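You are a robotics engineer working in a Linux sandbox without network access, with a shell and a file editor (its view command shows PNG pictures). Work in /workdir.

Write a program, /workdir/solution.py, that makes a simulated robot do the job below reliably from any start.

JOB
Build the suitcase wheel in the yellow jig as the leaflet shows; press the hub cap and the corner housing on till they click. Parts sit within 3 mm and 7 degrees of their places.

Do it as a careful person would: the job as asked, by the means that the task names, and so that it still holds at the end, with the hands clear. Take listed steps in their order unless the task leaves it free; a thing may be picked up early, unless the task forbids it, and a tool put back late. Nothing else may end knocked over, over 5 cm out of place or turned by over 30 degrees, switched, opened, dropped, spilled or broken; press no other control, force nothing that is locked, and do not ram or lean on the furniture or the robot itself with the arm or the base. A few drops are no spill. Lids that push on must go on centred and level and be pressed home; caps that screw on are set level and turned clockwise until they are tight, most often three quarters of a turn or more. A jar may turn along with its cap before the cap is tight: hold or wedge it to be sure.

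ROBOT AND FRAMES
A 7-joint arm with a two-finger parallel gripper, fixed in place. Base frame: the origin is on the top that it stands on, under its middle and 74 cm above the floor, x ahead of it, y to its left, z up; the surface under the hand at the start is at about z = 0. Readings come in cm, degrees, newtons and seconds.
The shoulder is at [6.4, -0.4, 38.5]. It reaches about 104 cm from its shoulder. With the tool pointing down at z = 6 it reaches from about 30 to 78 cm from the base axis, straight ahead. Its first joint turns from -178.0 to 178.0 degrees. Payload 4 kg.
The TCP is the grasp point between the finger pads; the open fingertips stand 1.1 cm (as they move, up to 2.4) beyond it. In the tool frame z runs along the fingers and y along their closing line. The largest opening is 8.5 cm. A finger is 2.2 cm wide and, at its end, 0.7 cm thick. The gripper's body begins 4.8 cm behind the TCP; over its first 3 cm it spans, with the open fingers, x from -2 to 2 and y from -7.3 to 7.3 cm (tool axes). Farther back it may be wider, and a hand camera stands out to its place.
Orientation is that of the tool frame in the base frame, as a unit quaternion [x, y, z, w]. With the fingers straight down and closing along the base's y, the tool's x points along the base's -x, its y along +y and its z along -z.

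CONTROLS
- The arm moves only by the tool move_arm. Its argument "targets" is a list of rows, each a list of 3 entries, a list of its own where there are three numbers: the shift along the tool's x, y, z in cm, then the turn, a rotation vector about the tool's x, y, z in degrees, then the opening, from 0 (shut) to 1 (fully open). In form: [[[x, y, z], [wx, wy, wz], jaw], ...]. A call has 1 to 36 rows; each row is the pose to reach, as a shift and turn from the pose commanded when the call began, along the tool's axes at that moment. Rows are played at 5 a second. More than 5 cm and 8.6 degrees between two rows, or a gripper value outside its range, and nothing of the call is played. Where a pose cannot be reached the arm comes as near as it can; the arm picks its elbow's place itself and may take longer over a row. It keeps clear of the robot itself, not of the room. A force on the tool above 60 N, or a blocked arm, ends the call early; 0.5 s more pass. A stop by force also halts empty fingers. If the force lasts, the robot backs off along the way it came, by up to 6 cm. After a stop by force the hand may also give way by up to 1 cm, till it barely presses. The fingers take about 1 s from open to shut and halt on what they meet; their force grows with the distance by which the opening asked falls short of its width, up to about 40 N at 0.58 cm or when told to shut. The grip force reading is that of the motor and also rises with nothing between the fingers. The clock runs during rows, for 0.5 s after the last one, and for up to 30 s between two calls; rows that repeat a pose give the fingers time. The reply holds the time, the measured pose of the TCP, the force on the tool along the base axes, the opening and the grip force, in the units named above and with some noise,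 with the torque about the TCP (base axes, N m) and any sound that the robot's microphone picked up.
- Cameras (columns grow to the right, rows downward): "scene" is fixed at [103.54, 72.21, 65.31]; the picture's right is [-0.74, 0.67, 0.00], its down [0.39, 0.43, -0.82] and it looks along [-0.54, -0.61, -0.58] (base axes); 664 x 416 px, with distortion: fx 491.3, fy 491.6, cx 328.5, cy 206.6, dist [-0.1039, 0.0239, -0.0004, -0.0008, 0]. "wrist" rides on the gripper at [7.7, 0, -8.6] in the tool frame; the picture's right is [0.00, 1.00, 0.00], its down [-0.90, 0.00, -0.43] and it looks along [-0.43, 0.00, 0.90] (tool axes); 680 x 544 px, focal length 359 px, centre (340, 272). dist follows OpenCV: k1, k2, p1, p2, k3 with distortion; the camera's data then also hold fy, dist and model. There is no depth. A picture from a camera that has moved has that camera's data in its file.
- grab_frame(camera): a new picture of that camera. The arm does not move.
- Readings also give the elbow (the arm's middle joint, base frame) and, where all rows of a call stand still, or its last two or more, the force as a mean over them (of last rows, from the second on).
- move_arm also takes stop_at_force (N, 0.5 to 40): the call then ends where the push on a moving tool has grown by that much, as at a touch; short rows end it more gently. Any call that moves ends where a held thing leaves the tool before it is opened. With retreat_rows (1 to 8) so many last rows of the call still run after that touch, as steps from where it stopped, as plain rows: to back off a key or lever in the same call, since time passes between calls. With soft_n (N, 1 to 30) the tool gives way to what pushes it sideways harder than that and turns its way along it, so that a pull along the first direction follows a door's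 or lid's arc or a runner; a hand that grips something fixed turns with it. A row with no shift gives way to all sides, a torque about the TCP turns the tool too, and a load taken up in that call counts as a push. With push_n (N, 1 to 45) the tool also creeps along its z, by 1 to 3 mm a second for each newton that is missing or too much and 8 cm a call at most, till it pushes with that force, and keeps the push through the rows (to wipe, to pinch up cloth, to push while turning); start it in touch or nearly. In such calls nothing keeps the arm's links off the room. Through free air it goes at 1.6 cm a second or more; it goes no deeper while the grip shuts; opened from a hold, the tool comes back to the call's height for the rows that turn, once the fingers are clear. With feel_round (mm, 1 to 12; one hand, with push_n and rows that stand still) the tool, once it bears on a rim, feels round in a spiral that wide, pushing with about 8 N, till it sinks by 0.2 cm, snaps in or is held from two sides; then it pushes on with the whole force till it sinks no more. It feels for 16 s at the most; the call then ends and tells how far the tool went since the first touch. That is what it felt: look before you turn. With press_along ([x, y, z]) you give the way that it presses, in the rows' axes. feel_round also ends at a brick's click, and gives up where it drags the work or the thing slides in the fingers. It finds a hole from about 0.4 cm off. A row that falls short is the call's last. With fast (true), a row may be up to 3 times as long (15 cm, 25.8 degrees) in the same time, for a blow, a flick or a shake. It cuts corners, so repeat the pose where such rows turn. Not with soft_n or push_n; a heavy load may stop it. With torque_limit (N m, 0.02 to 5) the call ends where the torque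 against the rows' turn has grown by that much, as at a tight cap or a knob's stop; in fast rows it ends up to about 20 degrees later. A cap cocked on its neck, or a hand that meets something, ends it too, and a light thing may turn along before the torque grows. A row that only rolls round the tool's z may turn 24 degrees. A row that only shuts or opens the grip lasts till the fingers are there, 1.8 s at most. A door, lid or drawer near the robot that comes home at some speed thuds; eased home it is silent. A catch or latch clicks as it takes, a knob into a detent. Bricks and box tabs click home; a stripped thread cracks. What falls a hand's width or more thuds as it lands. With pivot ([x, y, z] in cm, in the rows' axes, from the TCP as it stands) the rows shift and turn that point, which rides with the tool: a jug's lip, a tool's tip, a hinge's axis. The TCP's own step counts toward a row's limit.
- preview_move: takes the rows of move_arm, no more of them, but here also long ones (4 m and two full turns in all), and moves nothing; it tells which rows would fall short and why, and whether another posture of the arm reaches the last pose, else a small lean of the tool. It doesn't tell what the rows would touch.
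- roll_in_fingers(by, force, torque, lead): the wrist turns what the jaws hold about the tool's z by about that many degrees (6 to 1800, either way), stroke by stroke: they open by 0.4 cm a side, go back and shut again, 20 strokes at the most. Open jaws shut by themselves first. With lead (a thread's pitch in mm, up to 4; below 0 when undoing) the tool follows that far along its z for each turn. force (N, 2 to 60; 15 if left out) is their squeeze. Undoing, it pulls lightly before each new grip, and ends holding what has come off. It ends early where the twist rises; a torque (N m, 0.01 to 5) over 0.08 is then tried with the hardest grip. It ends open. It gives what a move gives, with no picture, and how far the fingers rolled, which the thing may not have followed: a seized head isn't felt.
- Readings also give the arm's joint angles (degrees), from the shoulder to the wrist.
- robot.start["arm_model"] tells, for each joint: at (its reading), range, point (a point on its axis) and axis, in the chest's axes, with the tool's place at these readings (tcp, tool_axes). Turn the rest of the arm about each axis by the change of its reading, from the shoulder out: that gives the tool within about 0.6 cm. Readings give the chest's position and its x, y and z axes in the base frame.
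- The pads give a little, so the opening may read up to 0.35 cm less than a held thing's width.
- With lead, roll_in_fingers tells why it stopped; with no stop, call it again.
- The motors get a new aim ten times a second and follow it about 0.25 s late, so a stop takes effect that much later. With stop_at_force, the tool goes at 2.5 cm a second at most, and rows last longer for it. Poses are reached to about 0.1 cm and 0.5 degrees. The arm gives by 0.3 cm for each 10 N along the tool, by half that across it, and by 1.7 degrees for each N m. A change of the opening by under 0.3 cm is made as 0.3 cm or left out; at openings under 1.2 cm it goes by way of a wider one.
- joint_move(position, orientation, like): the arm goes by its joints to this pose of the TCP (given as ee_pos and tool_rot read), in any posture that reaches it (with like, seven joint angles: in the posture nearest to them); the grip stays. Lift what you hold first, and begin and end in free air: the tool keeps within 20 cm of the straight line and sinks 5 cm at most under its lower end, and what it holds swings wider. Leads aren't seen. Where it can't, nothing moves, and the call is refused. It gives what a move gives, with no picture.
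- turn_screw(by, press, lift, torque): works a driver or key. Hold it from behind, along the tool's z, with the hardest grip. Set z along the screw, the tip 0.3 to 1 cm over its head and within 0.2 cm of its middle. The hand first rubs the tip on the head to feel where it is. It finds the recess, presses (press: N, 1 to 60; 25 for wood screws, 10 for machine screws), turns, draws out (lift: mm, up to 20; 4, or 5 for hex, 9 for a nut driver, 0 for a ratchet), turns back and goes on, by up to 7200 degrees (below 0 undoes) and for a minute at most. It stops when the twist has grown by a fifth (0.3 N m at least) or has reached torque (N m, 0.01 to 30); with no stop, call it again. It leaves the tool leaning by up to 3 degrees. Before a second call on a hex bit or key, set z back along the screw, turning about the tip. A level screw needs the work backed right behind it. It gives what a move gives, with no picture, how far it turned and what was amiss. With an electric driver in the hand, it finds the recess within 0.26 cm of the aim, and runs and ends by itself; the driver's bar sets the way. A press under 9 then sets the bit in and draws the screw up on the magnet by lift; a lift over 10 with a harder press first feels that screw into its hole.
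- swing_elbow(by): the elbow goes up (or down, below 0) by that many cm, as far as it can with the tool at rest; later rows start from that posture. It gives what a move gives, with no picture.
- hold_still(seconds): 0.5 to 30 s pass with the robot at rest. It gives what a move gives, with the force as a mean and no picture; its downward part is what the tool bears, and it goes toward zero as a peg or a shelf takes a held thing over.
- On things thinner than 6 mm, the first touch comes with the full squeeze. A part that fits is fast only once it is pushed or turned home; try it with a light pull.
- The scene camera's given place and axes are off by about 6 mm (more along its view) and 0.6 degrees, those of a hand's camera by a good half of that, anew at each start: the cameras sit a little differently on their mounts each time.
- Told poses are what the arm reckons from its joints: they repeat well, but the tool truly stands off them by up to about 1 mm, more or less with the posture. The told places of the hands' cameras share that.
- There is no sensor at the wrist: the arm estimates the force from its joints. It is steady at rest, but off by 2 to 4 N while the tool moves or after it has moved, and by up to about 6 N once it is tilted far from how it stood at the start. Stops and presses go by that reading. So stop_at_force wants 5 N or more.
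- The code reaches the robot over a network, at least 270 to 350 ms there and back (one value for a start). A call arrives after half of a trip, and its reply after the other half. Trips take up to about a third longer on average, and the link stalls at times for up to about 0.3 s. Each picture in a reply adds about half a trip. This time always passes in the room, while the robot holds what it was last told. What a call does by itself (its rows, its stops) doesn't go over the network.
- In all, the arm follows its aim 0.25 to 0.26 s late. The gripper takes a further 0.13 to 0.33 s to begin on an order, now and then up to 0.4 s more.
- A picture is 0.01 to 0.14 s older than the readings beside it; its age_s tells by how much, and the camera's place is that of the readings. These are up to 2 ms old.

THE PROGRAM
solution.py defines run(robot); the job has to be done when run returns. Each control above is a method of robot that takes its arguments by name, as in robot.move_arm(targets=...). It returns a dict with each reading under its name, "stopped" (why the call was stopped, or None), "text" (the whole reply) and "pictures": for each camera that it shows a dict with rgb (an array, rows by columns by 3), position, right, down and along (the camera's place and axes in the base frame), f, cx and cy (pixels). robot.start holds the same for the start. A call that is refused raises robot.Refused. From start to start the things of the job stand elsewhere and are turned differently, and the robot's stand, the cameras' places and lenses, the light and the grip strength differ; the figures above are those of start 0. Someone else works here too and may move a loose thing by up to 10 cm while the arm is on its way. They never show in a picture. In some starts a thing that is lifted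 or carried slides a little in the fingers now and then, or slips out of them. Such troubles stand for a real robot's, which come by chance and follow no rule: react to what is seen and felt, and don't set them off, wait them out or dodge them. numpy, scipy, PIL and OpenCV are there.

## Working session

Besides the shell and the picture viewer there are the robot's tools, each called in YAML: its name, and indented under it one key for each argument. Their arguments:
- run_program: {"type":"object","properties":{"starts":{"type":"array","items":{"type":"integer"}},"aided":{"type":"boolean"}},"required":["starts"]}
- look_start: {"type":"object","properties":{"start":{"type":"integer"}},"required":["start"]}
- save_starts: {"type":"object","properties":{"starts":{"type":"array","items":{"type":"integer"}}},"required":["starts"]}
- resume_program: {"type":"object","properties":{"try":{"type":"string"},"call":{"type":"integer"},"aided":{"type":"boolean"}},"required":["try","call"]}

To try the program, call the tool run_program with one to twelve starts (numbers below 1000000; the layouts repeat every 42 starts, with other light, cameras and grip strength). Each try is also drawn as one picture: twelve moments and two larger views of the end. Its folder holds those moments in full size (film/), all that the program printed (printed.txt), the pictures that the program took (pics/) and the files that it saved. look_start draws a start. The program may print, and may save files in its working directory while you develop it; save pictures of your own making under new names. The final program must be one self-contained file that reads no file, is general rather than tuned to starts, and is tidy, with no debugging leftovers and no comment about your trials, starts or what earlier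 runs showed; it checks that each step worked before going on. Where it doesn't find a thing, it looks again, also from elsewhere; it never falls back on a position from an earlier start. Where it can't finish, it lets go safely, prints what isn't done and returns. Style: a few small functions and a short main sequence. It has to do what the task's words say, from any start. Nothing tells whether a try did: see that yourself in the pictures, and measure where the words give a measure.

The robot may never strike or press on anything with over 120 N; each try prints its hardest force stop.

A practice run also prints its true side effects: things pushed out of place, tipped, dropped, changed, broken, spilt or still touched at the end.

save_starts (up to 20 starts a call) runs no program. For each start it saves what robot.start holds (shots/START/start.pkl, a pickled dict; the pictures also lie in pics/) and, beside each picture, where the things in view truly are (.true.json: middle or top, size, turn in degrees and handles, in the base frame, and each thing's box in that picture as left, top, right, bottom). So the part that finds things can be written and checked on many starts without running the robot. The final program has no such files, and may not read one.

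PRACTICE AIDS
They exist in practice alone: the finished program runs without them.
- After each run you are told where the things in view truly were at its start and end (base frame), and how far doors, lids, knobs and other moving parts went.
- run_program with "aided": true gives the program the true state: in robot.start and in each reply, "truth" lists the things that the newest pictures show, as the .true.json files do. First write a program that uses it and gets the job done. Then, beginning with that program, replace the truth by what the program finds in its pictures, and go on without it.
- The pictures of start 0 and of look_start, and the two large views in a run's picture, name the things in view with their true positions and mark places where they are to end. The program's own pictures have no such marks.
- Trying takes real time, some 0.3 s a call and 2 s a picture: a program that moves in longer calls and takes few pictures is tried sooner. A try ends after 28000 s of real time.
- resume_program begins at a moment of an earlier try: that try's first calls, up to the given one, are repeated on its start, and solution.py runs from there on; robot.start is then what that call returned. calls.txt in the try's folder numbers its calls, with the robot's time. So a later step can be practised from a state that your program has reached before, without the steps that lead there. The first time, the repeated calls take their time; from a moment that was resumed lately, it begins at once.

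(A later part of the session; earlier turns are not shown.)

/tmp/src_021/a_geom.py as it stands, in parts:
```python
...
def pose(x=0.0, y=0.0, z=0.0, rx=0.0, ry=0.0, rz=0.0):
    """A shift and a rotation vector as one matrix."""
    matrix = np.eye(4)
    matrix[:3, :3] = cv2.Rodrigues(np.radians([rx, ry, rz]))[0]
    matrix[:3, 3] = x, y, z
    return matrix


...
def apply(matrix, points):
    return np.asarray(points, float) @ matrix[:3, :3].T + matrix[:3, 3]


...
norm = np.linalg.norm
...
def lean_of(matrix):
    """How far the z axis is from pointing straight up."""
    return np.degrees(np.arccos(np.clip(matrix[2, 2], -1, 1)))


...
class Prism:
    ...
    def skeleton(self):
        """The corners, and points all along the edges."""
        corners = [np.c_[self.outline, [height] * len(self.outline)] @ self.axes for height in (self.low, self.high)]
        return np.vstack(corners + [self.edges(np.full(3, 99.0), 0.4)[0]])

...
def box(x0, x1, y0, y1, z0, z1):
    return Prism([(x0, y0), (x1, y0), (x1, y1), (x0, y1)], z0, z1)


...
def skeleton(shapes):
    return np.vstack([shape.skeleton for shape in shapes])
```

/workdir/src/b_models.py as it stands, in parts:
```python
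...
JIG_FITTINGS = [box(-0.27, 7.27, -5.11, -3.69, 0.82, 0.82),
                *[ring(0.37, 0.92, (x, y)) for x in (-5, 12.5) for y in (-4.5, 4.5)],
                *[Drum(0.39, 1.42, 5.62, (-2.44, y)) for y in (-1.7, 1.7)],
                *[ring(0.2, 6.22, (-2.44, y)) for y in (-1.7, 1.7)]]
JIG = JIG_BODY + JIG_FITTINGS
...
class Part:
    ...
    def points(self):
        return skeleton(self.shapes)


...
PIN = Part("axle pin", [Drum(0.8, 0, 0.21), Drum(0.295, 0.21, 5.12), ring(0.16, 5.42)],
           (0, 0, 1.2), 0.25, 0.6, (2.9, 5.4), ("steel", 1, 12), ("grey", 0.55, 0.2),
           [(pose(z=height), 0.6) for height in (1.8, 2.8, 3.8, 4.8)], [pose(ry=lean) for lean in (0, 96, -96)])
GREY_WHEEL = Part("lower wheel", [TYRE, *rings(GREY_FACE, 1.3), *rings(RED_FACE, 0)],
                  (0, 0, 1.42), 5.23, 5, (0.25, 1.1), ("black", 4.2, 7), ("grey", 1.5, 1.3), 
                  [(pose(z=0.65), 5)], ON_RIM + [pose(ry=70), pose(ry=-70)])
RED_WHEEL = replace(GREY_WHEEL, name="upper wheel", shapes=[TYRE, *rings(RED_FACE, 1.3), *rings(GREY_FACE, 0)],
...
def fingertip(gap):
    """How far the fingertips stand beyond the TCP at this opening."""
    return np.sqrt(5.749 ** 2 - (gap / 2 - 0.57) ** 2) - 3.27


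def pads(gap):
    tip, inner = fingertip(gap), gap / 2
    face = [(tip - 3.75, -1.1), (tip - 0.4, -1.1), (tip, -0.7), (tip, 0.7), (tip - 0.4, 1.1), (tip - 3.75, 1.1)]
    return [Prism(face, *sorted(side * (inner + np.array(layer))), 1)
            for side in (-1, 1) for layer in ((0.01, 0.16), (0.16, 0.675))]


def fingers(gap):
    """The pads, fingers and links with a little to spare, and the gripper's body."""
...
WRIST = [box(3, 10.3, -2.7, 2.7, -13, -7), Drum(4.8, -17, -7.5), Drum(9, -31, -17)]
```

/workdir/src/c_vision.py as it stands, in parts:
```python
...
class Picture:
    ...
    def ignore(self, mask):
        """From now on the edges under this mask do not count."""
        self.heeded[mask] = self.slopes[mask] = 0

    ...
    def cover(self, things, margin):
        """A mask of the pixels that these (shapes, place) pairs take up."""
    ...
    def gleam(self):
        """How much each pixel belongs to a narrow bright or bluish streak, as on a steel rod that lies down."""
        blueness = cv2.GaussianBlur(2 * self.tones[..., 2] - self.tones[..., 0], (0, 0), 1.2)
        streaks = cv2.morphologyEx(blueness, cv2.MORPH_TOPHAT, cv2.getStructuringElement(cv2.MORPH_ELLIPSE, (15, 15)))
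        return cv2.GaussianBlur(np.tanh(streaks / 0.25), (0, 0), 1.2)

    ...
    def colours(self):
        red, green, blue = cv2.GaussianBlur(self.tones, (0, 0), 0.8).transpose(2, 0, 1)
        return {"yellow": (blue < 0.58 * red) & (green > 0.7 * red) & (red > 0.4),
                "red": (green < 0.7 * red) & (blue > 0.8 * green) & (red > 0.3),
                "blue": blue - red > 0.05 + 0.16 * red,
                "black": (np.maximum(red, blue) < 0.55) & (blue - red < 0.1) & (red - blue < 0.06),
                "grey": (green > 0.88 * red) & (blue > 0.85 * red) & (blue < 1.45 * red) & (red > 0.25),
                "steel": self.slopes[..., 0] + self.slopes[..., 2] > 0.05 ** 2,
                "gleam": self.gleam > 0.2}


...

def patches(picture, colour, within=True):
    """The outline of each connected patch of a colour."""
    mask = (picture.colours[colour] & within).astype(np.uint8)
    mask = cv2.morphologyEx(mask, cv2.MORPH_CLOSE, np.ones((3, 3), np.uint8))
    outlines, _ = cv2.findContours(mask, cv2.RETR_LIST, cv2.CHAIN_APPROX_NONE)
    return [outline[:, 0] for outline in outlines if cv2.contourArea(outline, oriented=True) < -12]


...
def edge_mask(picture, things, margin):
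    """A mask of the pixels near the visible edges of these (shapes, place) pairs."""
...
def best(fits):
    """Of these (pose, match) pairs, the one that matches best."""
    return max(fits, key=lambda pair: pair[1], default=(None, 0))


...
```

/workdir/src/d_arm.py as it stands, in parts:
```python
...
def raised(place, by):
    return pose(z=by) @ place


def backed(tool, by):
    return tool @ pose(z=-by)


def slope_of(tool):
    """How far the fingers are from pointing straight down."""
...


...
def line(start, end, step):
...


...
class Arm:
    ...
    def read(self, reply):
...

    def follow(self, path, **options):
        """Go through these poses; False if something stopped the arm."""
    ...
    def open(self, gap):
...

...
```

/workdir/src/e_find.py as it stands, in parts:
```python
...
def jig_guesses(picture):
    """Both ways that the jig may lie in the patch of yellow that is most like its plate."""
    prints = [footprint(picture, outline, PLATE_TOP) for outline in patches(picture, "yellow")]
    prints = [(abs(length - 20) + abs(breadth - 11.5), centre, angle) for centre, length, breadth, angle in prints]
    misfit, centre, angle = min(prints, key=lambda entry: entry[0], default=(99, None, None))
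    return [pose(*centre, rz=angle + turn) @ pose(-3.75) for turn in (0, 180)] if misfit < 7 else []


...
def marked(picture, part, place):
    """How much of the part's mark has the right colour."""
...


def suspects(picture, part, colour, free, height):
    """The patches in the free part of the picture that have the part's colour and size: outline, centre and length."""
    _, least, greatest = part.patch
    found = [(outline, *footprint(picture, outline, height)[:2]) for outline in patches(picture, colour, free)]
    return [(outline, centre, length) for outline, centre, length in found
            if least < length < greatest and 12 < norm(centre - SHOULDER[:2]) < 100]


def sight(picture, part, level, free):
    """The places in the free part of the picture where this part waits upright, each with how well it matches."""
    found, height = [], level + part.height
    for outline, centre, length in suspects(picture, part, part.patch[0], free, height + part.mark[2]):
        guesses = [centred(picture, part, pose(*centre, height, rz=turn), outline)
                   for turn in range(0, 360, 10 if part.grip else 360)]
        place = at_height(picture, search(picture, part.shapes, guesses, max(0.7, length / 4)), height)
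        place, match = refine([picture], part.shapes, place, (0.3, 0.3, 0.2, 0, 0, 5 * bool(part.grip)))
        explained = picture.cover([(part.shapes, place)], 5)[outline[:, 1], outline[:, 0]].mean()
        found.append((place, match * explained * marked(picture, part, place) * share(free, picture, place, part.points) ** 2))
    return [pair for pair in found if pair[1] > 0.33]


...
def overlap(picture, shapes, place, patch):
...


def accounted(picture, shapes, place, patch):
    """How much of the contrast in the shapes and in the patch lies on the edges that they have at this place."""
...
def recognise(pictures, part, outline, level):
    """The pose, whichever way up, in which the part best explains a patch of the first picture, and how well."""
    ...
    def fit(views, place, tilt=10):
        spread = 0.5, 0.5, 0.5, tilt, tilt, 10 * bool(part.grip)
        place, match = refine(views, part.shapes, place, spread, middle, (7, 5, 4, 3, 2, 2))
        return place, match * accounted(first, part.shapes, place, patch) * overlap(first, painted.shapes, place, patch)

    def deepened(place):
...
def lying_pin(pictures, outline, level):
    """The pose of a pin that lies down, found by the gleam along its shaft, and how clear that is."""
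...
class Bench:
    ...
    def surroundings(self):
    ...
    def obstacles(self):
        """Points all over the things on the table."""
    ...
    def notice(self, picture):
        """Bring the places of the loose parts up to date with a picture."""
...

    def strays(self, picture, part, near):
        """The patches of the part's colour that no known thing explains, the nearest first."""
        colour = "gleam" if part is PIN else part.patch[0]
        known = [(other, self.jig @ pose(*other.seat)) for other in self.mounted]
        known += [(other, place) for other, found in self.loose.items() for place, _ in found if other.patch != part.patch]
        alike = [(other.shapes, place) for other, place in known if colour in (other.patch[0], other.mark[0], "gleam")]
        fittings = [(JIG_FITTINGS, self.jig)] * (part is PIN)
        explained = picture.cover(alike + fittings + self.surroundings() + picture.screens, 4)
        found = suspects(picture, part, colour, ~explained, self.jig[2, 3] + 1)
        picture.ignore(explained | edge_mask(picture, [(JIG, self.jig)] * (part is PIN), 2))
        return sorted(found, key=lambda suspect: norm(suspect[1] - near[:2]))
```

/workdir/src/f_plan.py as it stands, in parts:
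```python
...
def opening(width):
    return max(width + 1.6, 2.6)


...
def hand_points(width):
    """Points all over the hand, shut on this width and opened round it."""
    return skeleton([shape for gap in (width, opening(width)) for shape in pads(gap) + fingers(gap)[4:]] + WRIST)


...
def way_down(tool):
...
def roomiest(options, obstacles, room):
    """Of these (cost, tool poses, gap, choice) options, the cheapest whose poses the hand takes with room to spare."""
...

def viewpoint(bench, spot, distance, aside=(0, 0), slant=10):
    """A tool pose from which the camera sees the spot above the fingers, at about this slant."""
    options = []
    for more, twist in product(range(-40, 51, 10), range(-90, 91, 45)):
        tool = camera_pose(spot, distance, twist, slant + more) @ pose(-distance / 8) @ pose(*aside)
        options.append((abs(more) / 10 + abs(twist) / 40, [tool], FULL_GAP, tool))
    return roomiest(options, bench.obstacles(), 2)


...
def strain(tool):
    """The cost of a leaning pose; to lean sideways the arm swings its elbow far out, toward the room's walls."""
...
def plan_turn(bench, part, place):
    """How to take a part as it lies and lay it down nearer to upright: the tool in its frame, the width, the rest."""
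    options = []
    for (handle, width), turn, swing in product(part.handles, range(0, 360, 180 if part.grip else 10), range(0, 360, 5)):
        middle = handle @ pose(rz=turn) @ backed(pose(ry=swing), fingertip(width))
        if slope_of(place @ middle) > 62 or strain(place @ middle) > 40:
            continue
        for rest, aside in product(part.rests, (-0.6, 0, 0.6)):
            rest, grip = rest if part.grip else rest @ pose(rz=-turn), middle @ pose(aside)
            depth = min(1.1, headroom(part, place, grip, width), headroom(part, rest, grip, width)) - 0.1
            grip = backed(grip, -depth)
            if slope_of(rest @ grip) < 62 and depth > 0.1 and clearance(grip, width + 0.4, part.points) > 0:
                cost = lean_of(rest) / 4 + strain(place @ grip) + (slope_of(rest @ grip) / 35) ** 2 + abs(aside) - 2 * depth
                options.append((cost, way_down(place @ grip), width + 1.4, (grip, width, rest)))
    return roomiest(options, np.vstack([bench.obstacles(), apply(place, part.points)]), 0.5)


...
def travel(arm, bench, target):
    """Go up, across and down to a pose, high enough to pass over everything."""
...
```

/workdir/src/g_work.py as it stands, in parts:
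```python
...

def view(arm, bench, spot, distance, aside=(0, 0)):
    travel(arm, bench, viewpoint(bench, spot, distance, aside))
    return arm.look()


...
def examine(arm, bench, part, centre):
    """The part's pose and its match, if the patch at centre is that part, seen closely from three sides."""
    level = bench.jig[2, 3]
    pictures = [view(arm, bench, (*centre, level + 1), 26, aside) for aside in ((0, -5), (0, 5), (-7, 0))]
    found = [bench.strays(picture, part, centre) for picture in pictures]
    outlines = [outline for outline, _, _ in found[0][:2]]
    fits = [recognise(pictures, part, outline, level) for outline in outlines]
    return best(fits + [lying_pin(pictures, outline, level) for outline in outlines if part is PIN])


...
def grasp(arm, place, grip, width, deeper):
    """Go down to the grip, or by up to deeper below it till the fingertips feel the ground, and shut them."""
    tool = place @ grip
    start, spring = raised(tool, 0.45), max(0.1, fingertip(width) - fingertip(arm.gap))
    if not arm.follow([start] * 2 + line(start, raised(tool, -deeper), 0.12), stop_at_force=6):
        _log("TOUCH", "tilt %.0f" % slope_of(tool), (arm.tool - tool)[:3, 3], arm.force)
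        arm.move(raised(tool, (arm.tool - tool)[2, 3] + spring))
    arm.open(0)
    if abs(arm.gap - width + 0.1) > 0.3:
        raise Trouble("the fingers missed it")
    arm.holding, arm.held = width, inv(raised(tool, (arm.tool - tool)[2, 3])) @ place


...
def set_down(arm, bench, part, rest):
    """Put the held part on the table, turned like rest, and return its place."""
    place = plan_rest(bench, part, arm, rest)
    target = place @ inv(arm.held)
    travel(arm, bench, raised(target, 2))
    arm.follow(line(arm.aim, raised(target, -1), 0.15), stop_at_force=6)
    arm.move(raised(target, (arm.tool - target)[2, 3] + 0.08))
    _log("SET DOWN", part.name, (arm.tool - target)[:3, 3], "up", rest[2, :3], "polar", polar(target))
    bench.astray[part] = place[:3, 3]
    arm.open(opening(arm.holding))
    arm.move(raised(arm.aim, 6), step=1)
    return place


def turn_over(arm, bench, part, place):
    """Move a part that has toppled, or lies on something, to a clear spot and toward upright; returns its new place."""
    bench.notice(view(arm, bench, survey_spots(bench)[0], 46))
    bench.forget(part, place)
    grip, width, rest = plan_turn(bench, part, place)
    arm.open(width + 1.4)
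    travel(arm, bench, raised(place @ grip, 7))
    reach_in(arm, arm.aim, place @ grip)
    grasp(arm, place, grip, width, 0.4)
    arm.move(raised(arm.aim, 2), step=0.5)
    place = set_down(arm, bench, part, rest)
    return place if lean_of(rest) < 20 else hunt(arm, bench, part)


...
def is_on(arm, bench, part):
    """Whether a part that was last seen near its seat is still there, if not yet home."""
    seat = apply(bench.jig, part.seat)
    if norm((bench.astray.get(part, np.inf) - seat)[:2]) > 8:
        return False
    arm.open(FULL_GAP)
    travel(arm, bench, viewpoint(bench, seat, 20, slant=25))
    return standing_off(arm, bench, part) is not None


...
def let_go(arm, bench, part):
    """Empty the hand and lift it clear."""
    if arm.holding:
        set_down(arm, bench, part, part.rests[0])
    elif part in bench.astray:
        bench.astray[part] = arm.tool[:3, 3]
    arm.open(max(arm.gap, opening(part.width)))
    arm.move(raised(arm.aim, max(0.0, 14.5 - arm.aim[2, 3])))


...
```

View /workdir/view/b.jpg

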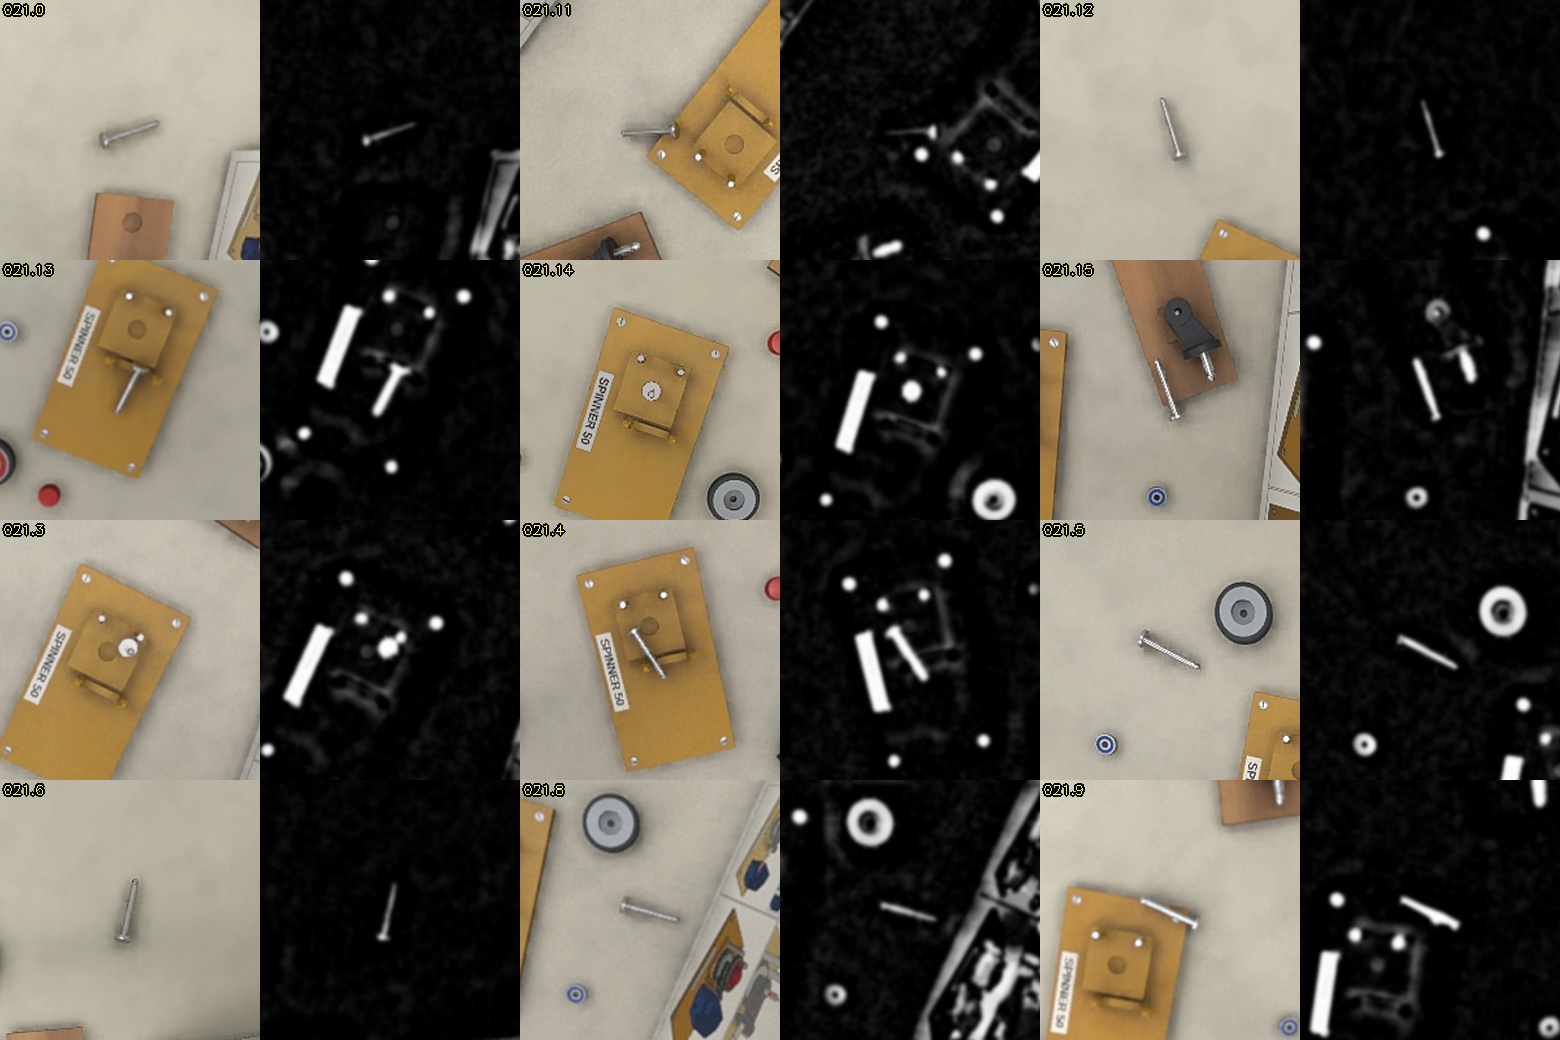

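```bash
cd /workdir; python3 - <<'E'
def sub(f,a,b):
    s=open(f).read(); assert s.count(a)==1,(f,a,s.count(a)); open(f,'w').write(s.replace(a,b))
f='src/c_vision.py'
sub(f,'''"gleam": self.gleam > 0.2}''','''"gleam": (self.gleam > 0.22) & (blue > 0.62 * red) & (blue < 1.5 * red)}''')
sub(f,'''def patches(picture, colour, within=True):
    """The outline of each connected patch of a colour."""
    mask = (picture.colours[colour] & within).astype(np.uint8)
    mask = cv2.morphologyEx(mask, cv2.MORPH_CLOSE, np.ones((3, 3), np.uint8))
''','''def patches(mask):
    """The outline of each connected patch of a mask."""
    mask = cv2.morphologyEx(mask.astype(np.uint8), cv2.MORPH_CLOSE, np.ones((3, 3), np.uint8))
''')
f='src/e_find.py'
sub(f,'patches(picture, "yellow")','patches(picture.colours["yellow"])')
sub(f,'''def suspects(picture, part, colour, free, height):
    """The patches in the free part of the picture that have the part's colour and size: outline, centre and length."""''',
'''def suspects(picture, part, mask, height):
    """The patches of the mask that have the part's size: outline, centre and length."""''')
sub(f,"for outline in patches(picture, colour, free)]","for outline in patches(mask)]")
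sub(f,"suspects(picture, part, part.patch[0], free, height + part.mark[2])","suspects(picture, part, picture.colours[part.patch[0]] & free, height + part.mark[2])")
sub(f,'''        return place, match * accounted(first, part.shapes, place, patch) * overlap(first, painted.shapes, place, patch)
''','''        match *= accounted(first, part.shapes, place, patch) * overlap(first, painted.shapes, place, patch)
        return place, match * (2 + max(marked(view, part, place) for view in views)) / 3
''')
s=open(f).read()
a=s.index("    def strays")
s=s[:a]+'''    def strays(self, picture, part, near):
        """The patches of the part's colour that no known thing explains, the nearest first."""
        colour = part.patch[0]
        known = [(other, self.jig @ pose(*other.seat)) for other in self.mounted]
        known += [(other, place) for other, found in self.loose.items() for place, _ in found if other.patch != part.patch]
        alike = [(other.shapes, place) for other, place in known if colour in (other.patch[0], other.mark[0], "steel")]
        explained, mask = picture.cover(alike + self.surroundings() + picture.screens, 4), picture.colours[colour]
        if part is PIN:
            mask = mask & ~picture.cover([(JIG, self.jig)] + self.board, 6) | picture.colours["gleam"]
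            explained |= picture.cover([(JIG_FITTINGS, self.jig)], 4)
            picture.gleam[explained] = 0
            picture.ignore(edge_mask(picture, [(JIG, self.jig)], 2))
        picture.ignore(explained)
        found = suspects(picture, part, mask & ~explained, self.jig[2, 3] + 1)
        return sorted(found, key=lambda suspect: norm(suspect[1] - near[:2]))
'''
open(f,'w').write(s)
f='src/b_models.py'
sub(f,"[(pose(z=height), 0.6) for height in (1.8, 2.8, 3.8, 4.8)], [pose","[(pose(z=0.1), 1.6)] + [(pose(z=height), 0.6) for height in (1.8, 2.8, 3.8, 4.8)],\n           [pose")
sub(f,"[pose(ry=70), pose(ry=-70)]","[pose(ry=72), pose(ry=-72)]")
f='src/f_plan.py'
sub(f,"    return max(width + 1.6, 2.6)","    return width + 1.6")
sub(f,'''    return skeleton([shape for gap in (width, opening(width)) for shape in pads(gap) + fingers(gap)[4:]] + WRIST)
''','''    gaps = width, opening(width)
    tips = [box(-1.1, 1.1, -gap / 2 - 0.675, gap / 2 + 0.675, fingertip(gap) - 1, fingertip(gap)) for gap in gaps]
    return skeleton(tips + [shape for gap in gaps for shape in fingers(gap)[4:]] + WRIST)
''')
sub(f,'''    options = []
    for (handle, width), turn, swing in product(part.handles, range(0, 360, 180 if part.grip else 10), range(0, 360, 5)):
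        middle = handle @ pose(rz=turn) @ backed(pose(ry=swing), fingertip(width))
        if slope_of(place @ middle) > 62 or strain(place @ middle) > 40:
            continue
''','''    options, points = [], apply(place, part.points)
    for (handle, width), turn, swing in product(part.handles, range(0, 360, 180 if part.grip else 10), range(0, 360, 5)):
        middle = handle @ pose(rz=turn) @ backed(pose(ry=swing), fingertip(width))
        tool, height = place @ middle, (place @ handle)[2, 3] - points[:, 2].min()
        bite = height - (width + 1.5) * abs(tool[2, 1])
        if bite < min(0.4, 0.8 * height) or slope_of(tool) > 62 or strain(tool) > 40:
            continue
''')
sub(f,"way_down(place @ grip), width + 1.4, (grip, width, rest)))\n    return roomiest(options, np.vstack([bench.obstacles(), apply(place, part.points)]), 0.5)",
      "way_down(place @ grip), opening(width), (grip, width, rest)))\n    return roomiest(options, np.vstack([bench.obstacles(), points]), 0.5)")
f='src/g_work.py'
sub(f,"    arm.open(width + 1.4)\n","    arm.open(opening(width))\n")
sub(f,'''    pictures = [view(arm, bench, (*centre, level + 1), 26, aside) for aside in ((0, -5), (0, 5), (-7, 0))]
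    found = [bench.strays(picture, part, centre) for picture in pictures]
    outlines = [outline for outline, _, _ in found[0][:2]]
    fits = [recognise(pictures, part, outline, level) for outline in outlines]
    return best(fits + [lying_pin(pictures, outline, level) for outline in outlines if part is PIN])
''','''    pictures = [view(arm, bench, (*centre, level + 1), 26, *side) for side in ((17, -5), (17, 5), (-5, 0))]
    found = [bench.strays(picture, part, centre) for picture in pictures]
    outlines = [outline for outline, middle, _ in found[0][:2] if norm(middle - centre) < 4]
    fits = [recognise(pictures, part, outline, level) for outline in outlines]
    if part is PIN:
        fits = [fit for fit in fits if lean_of(fit[0]) < 35] + [lying_pin(pictures, outline, level) for outline in outlines]
    return best(fits)
''')
sub(f,'''def view(arm, bench, spot, distance, aside=(0, 0)):
    travel(arm, bench, viewpoint(bench, spot, distance, aside))''','''def view(arm, bench, *where):
    travel(arm, bench, viewpoint(bench, *where))''')
sub(f,"viewpoint(bench, seat, 20, slant=25)","viewpoint(bench, seat, 20, 30)")
sub(f,"start, spring = raised(tool, 0.45), max(0.1, fingertip(width) - fingertip(arm.gap))","start, spring = raised(tool, 0.45), fingertip(width) - fingertip(arm.gap) - 0.08")
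sub(f,"grasp(arm, place, grip, width, 0.4)","grasp(arm, place, grip, width, 0.6)")
sub(f,'''    travel(arm, bench, raised(target, 2))
    arm.follow(line(arm.aim, raised(target, -1), 0.15), stop_at_force=6)
''','''    travel(arm, bench, raised(target, 7))
    arm.follow([raised(target, height) for height in np.r_[6.5:1.4:-0.5, 1.2:-1:-0.15]], stop_at_force=6)
''')
sub(f,"    elif part in bench.astray:\n","    elif arm.jaw == 0:\n")
f='src/f_plan.py'
sub(f,'''def viewpoint(bench, spot, distance, aside=(0, 0), slant=10):''','''def viewpoint(bench, spot, distance, slant=10, aside=0):''')
sub(f,"@ pose(-distance / 8) @ pose(*aside)","@ pose(-distance / 8, aside)")
sub('/tmp/e2.py',"if m2-0.35>m: place,m=p2,m2","if m2>m or lean_of(place)>35: place,m=p2,m2")
sub('/tmp/e2.py',"    S=[b.strays","    b.notice(P[0])\n    S=[b.strays")
E
OMP_NUM_THREADS=1 timeout 500 python3 /tmp/e2.py pin; OMP_NUM_THREADS=1 timeout 200 python3 /tmp/p1.py pin
```

```text
021.0  xle pin  m 0.50 lean   99 / 96 d [-0.4  0.1  0. ] low -0.28 6s
021.11 xle pin  m 0.28 lean  109 / 105 d [ 0.2 -0.2  0.1] low -0.24 6s
021.12 xle pin  m 0.48 lean   98 / 96 d [ 0.  -0.2  0.2] low -0.17 6s
021.13 xle pin  m 0.61 lean  111 / 106 d [0.  0.  0.5] low 0.86 6s
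021.14 xle pin  m 0.29 lean  169 / 0 d [-0.7 -0.6 -4.8] low -3.76 6s
021.15 xle pin  m 0.61 lean   90 / 90 d [-0.  0. -0.] low 0.40 6s
021.3  xle pin  m 0.37 lean    0 / 0 d [0.  0.1 0.2] low 1.48 6s
021.4  xle pin  m 0.59 lean   94 / 90 d [0.  0.  0.3] low 1.73 6s
021.5  xle pin  m 0.57 lean   98 / 96 d [ 0.1 -0.   0.3] low -0.01 6s
021.6  xle pin  m 0.37 lean   99 / 96 d [-0.2 -0.1  0.2] low -0.34 6s
021.8  xle pin  m 0.49 lean   97 / 96 d [-0.1 -0.1  0.3] low 0.05 6s
021.9  xle pin  m 0.36 lean   99 / 90 d [-0.4  0.2  0.7] low 0.92 6s
021.0  xle pin  lean  99 r 76 z 0.8: (-1 -11 -67)>(0 -9 0)r42 L96 | (-0 41 0)>(0 -55 0)r54 L0 | mount 2s
021.11 xle pin  lean 111 r 38 z 1.8: (-1 0 78)>(0 -14 0)r47 L96 | (-0 41 0)>(0 -55 0)r60 L0 | mount 4s
021.12 xle pin  lean  97 r 72 z 0.9: (2 -7 15)>(0 -9 0)r42 L96 | (-0 41 0)>(0 -55 0)r54 L0 | mount 2s
021.13 xle pin  lean 111 r 56 z 3.0: (2 -19 -24)>(-0 -1 -0)r56 L96 | (-0 -56 -0)>(0 40 -0)r47 L0 | mount 3s
021.14 xle pin  lean   0 r 53 z 1.1: (0 0 -9)>(-0 0 -0)r50 L0 | mount 7s
021.15 xle pin  lean  90 r 50 z 1.1: (-0 0 26)>(-0 6 0)r42 L96 | (-0 41 0)>(0 -55 0)r54 L0 | mount 3s
021.3  xle pin  lean   0 r 50 z 1.5: (-0 -0 -24)>(-0 0 0)r49 L0 | mount 9s
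021.4  xle pin  lean  94 r 58 z 2.5: (8 -11 33)>(-0 -16 -0)r63 L96 | (-0 -56 -0)>(0 40 -0)r47 L0 | mount 3s
021.5  xle pin  lean  98 r 69 z 1.0: (-2 1 52)>(0 4 -0)r59 L96 | (-0 -56 -0)>(0 40 -0)r47 L0 | mount 2s
021.6  xle pin  lean  99 r 82 z 0.9: (-3 -20 -9)>(0 -24 0)r42 L96 | (-0 41 0)>(0 -55 0)r54 L0 | mount 3s
021.8  xle pin  lean  97 r 54 z 0.9: (2 -0 85)>(-0 -1 -0)r58 L96 | (-0 -56 -0)>(0 40 -0)r47 L0 | mount 2s
021.9  xle pin  lean  94 r 50 z 1.4: (-4 2 68)>(-0 6 0)r38 L96 | (-0 41 0)>(0 -55 0)r54 L0 | mount 3s
```

```bash
cd /workdir && wc -l src/*.py && ls tools && cat build.sh
```

```text
  152 src/a_geom.py
  115 src/b_models.py
  212 src/c_vision.py
  146 src/d_arm.py
  211 src/e_find.py
  175 src/f_plan.py
  353 src/g_work.py
    7 src/z_main.py
 1371 total
brief.py
col.py
dev_tail.py
draw.py
drops.py
ev_find.py
leaf.py
load.py
m1.py
m2.py
m3.py
meas.py
measl.py
mont.py
rec.sh
replay.py
show.py
tab.py
tri.py
x_data.py
x_drop.py
#!/bin/bash
cd /workdir; cat src/[a-z]_*.py > solution.py
if [ -n "$1" ]; then cat tools/dev_tail.py >> solution.py; fi
if [ -n "$2" ]; then cat "$2" >> solution.py; fi
```

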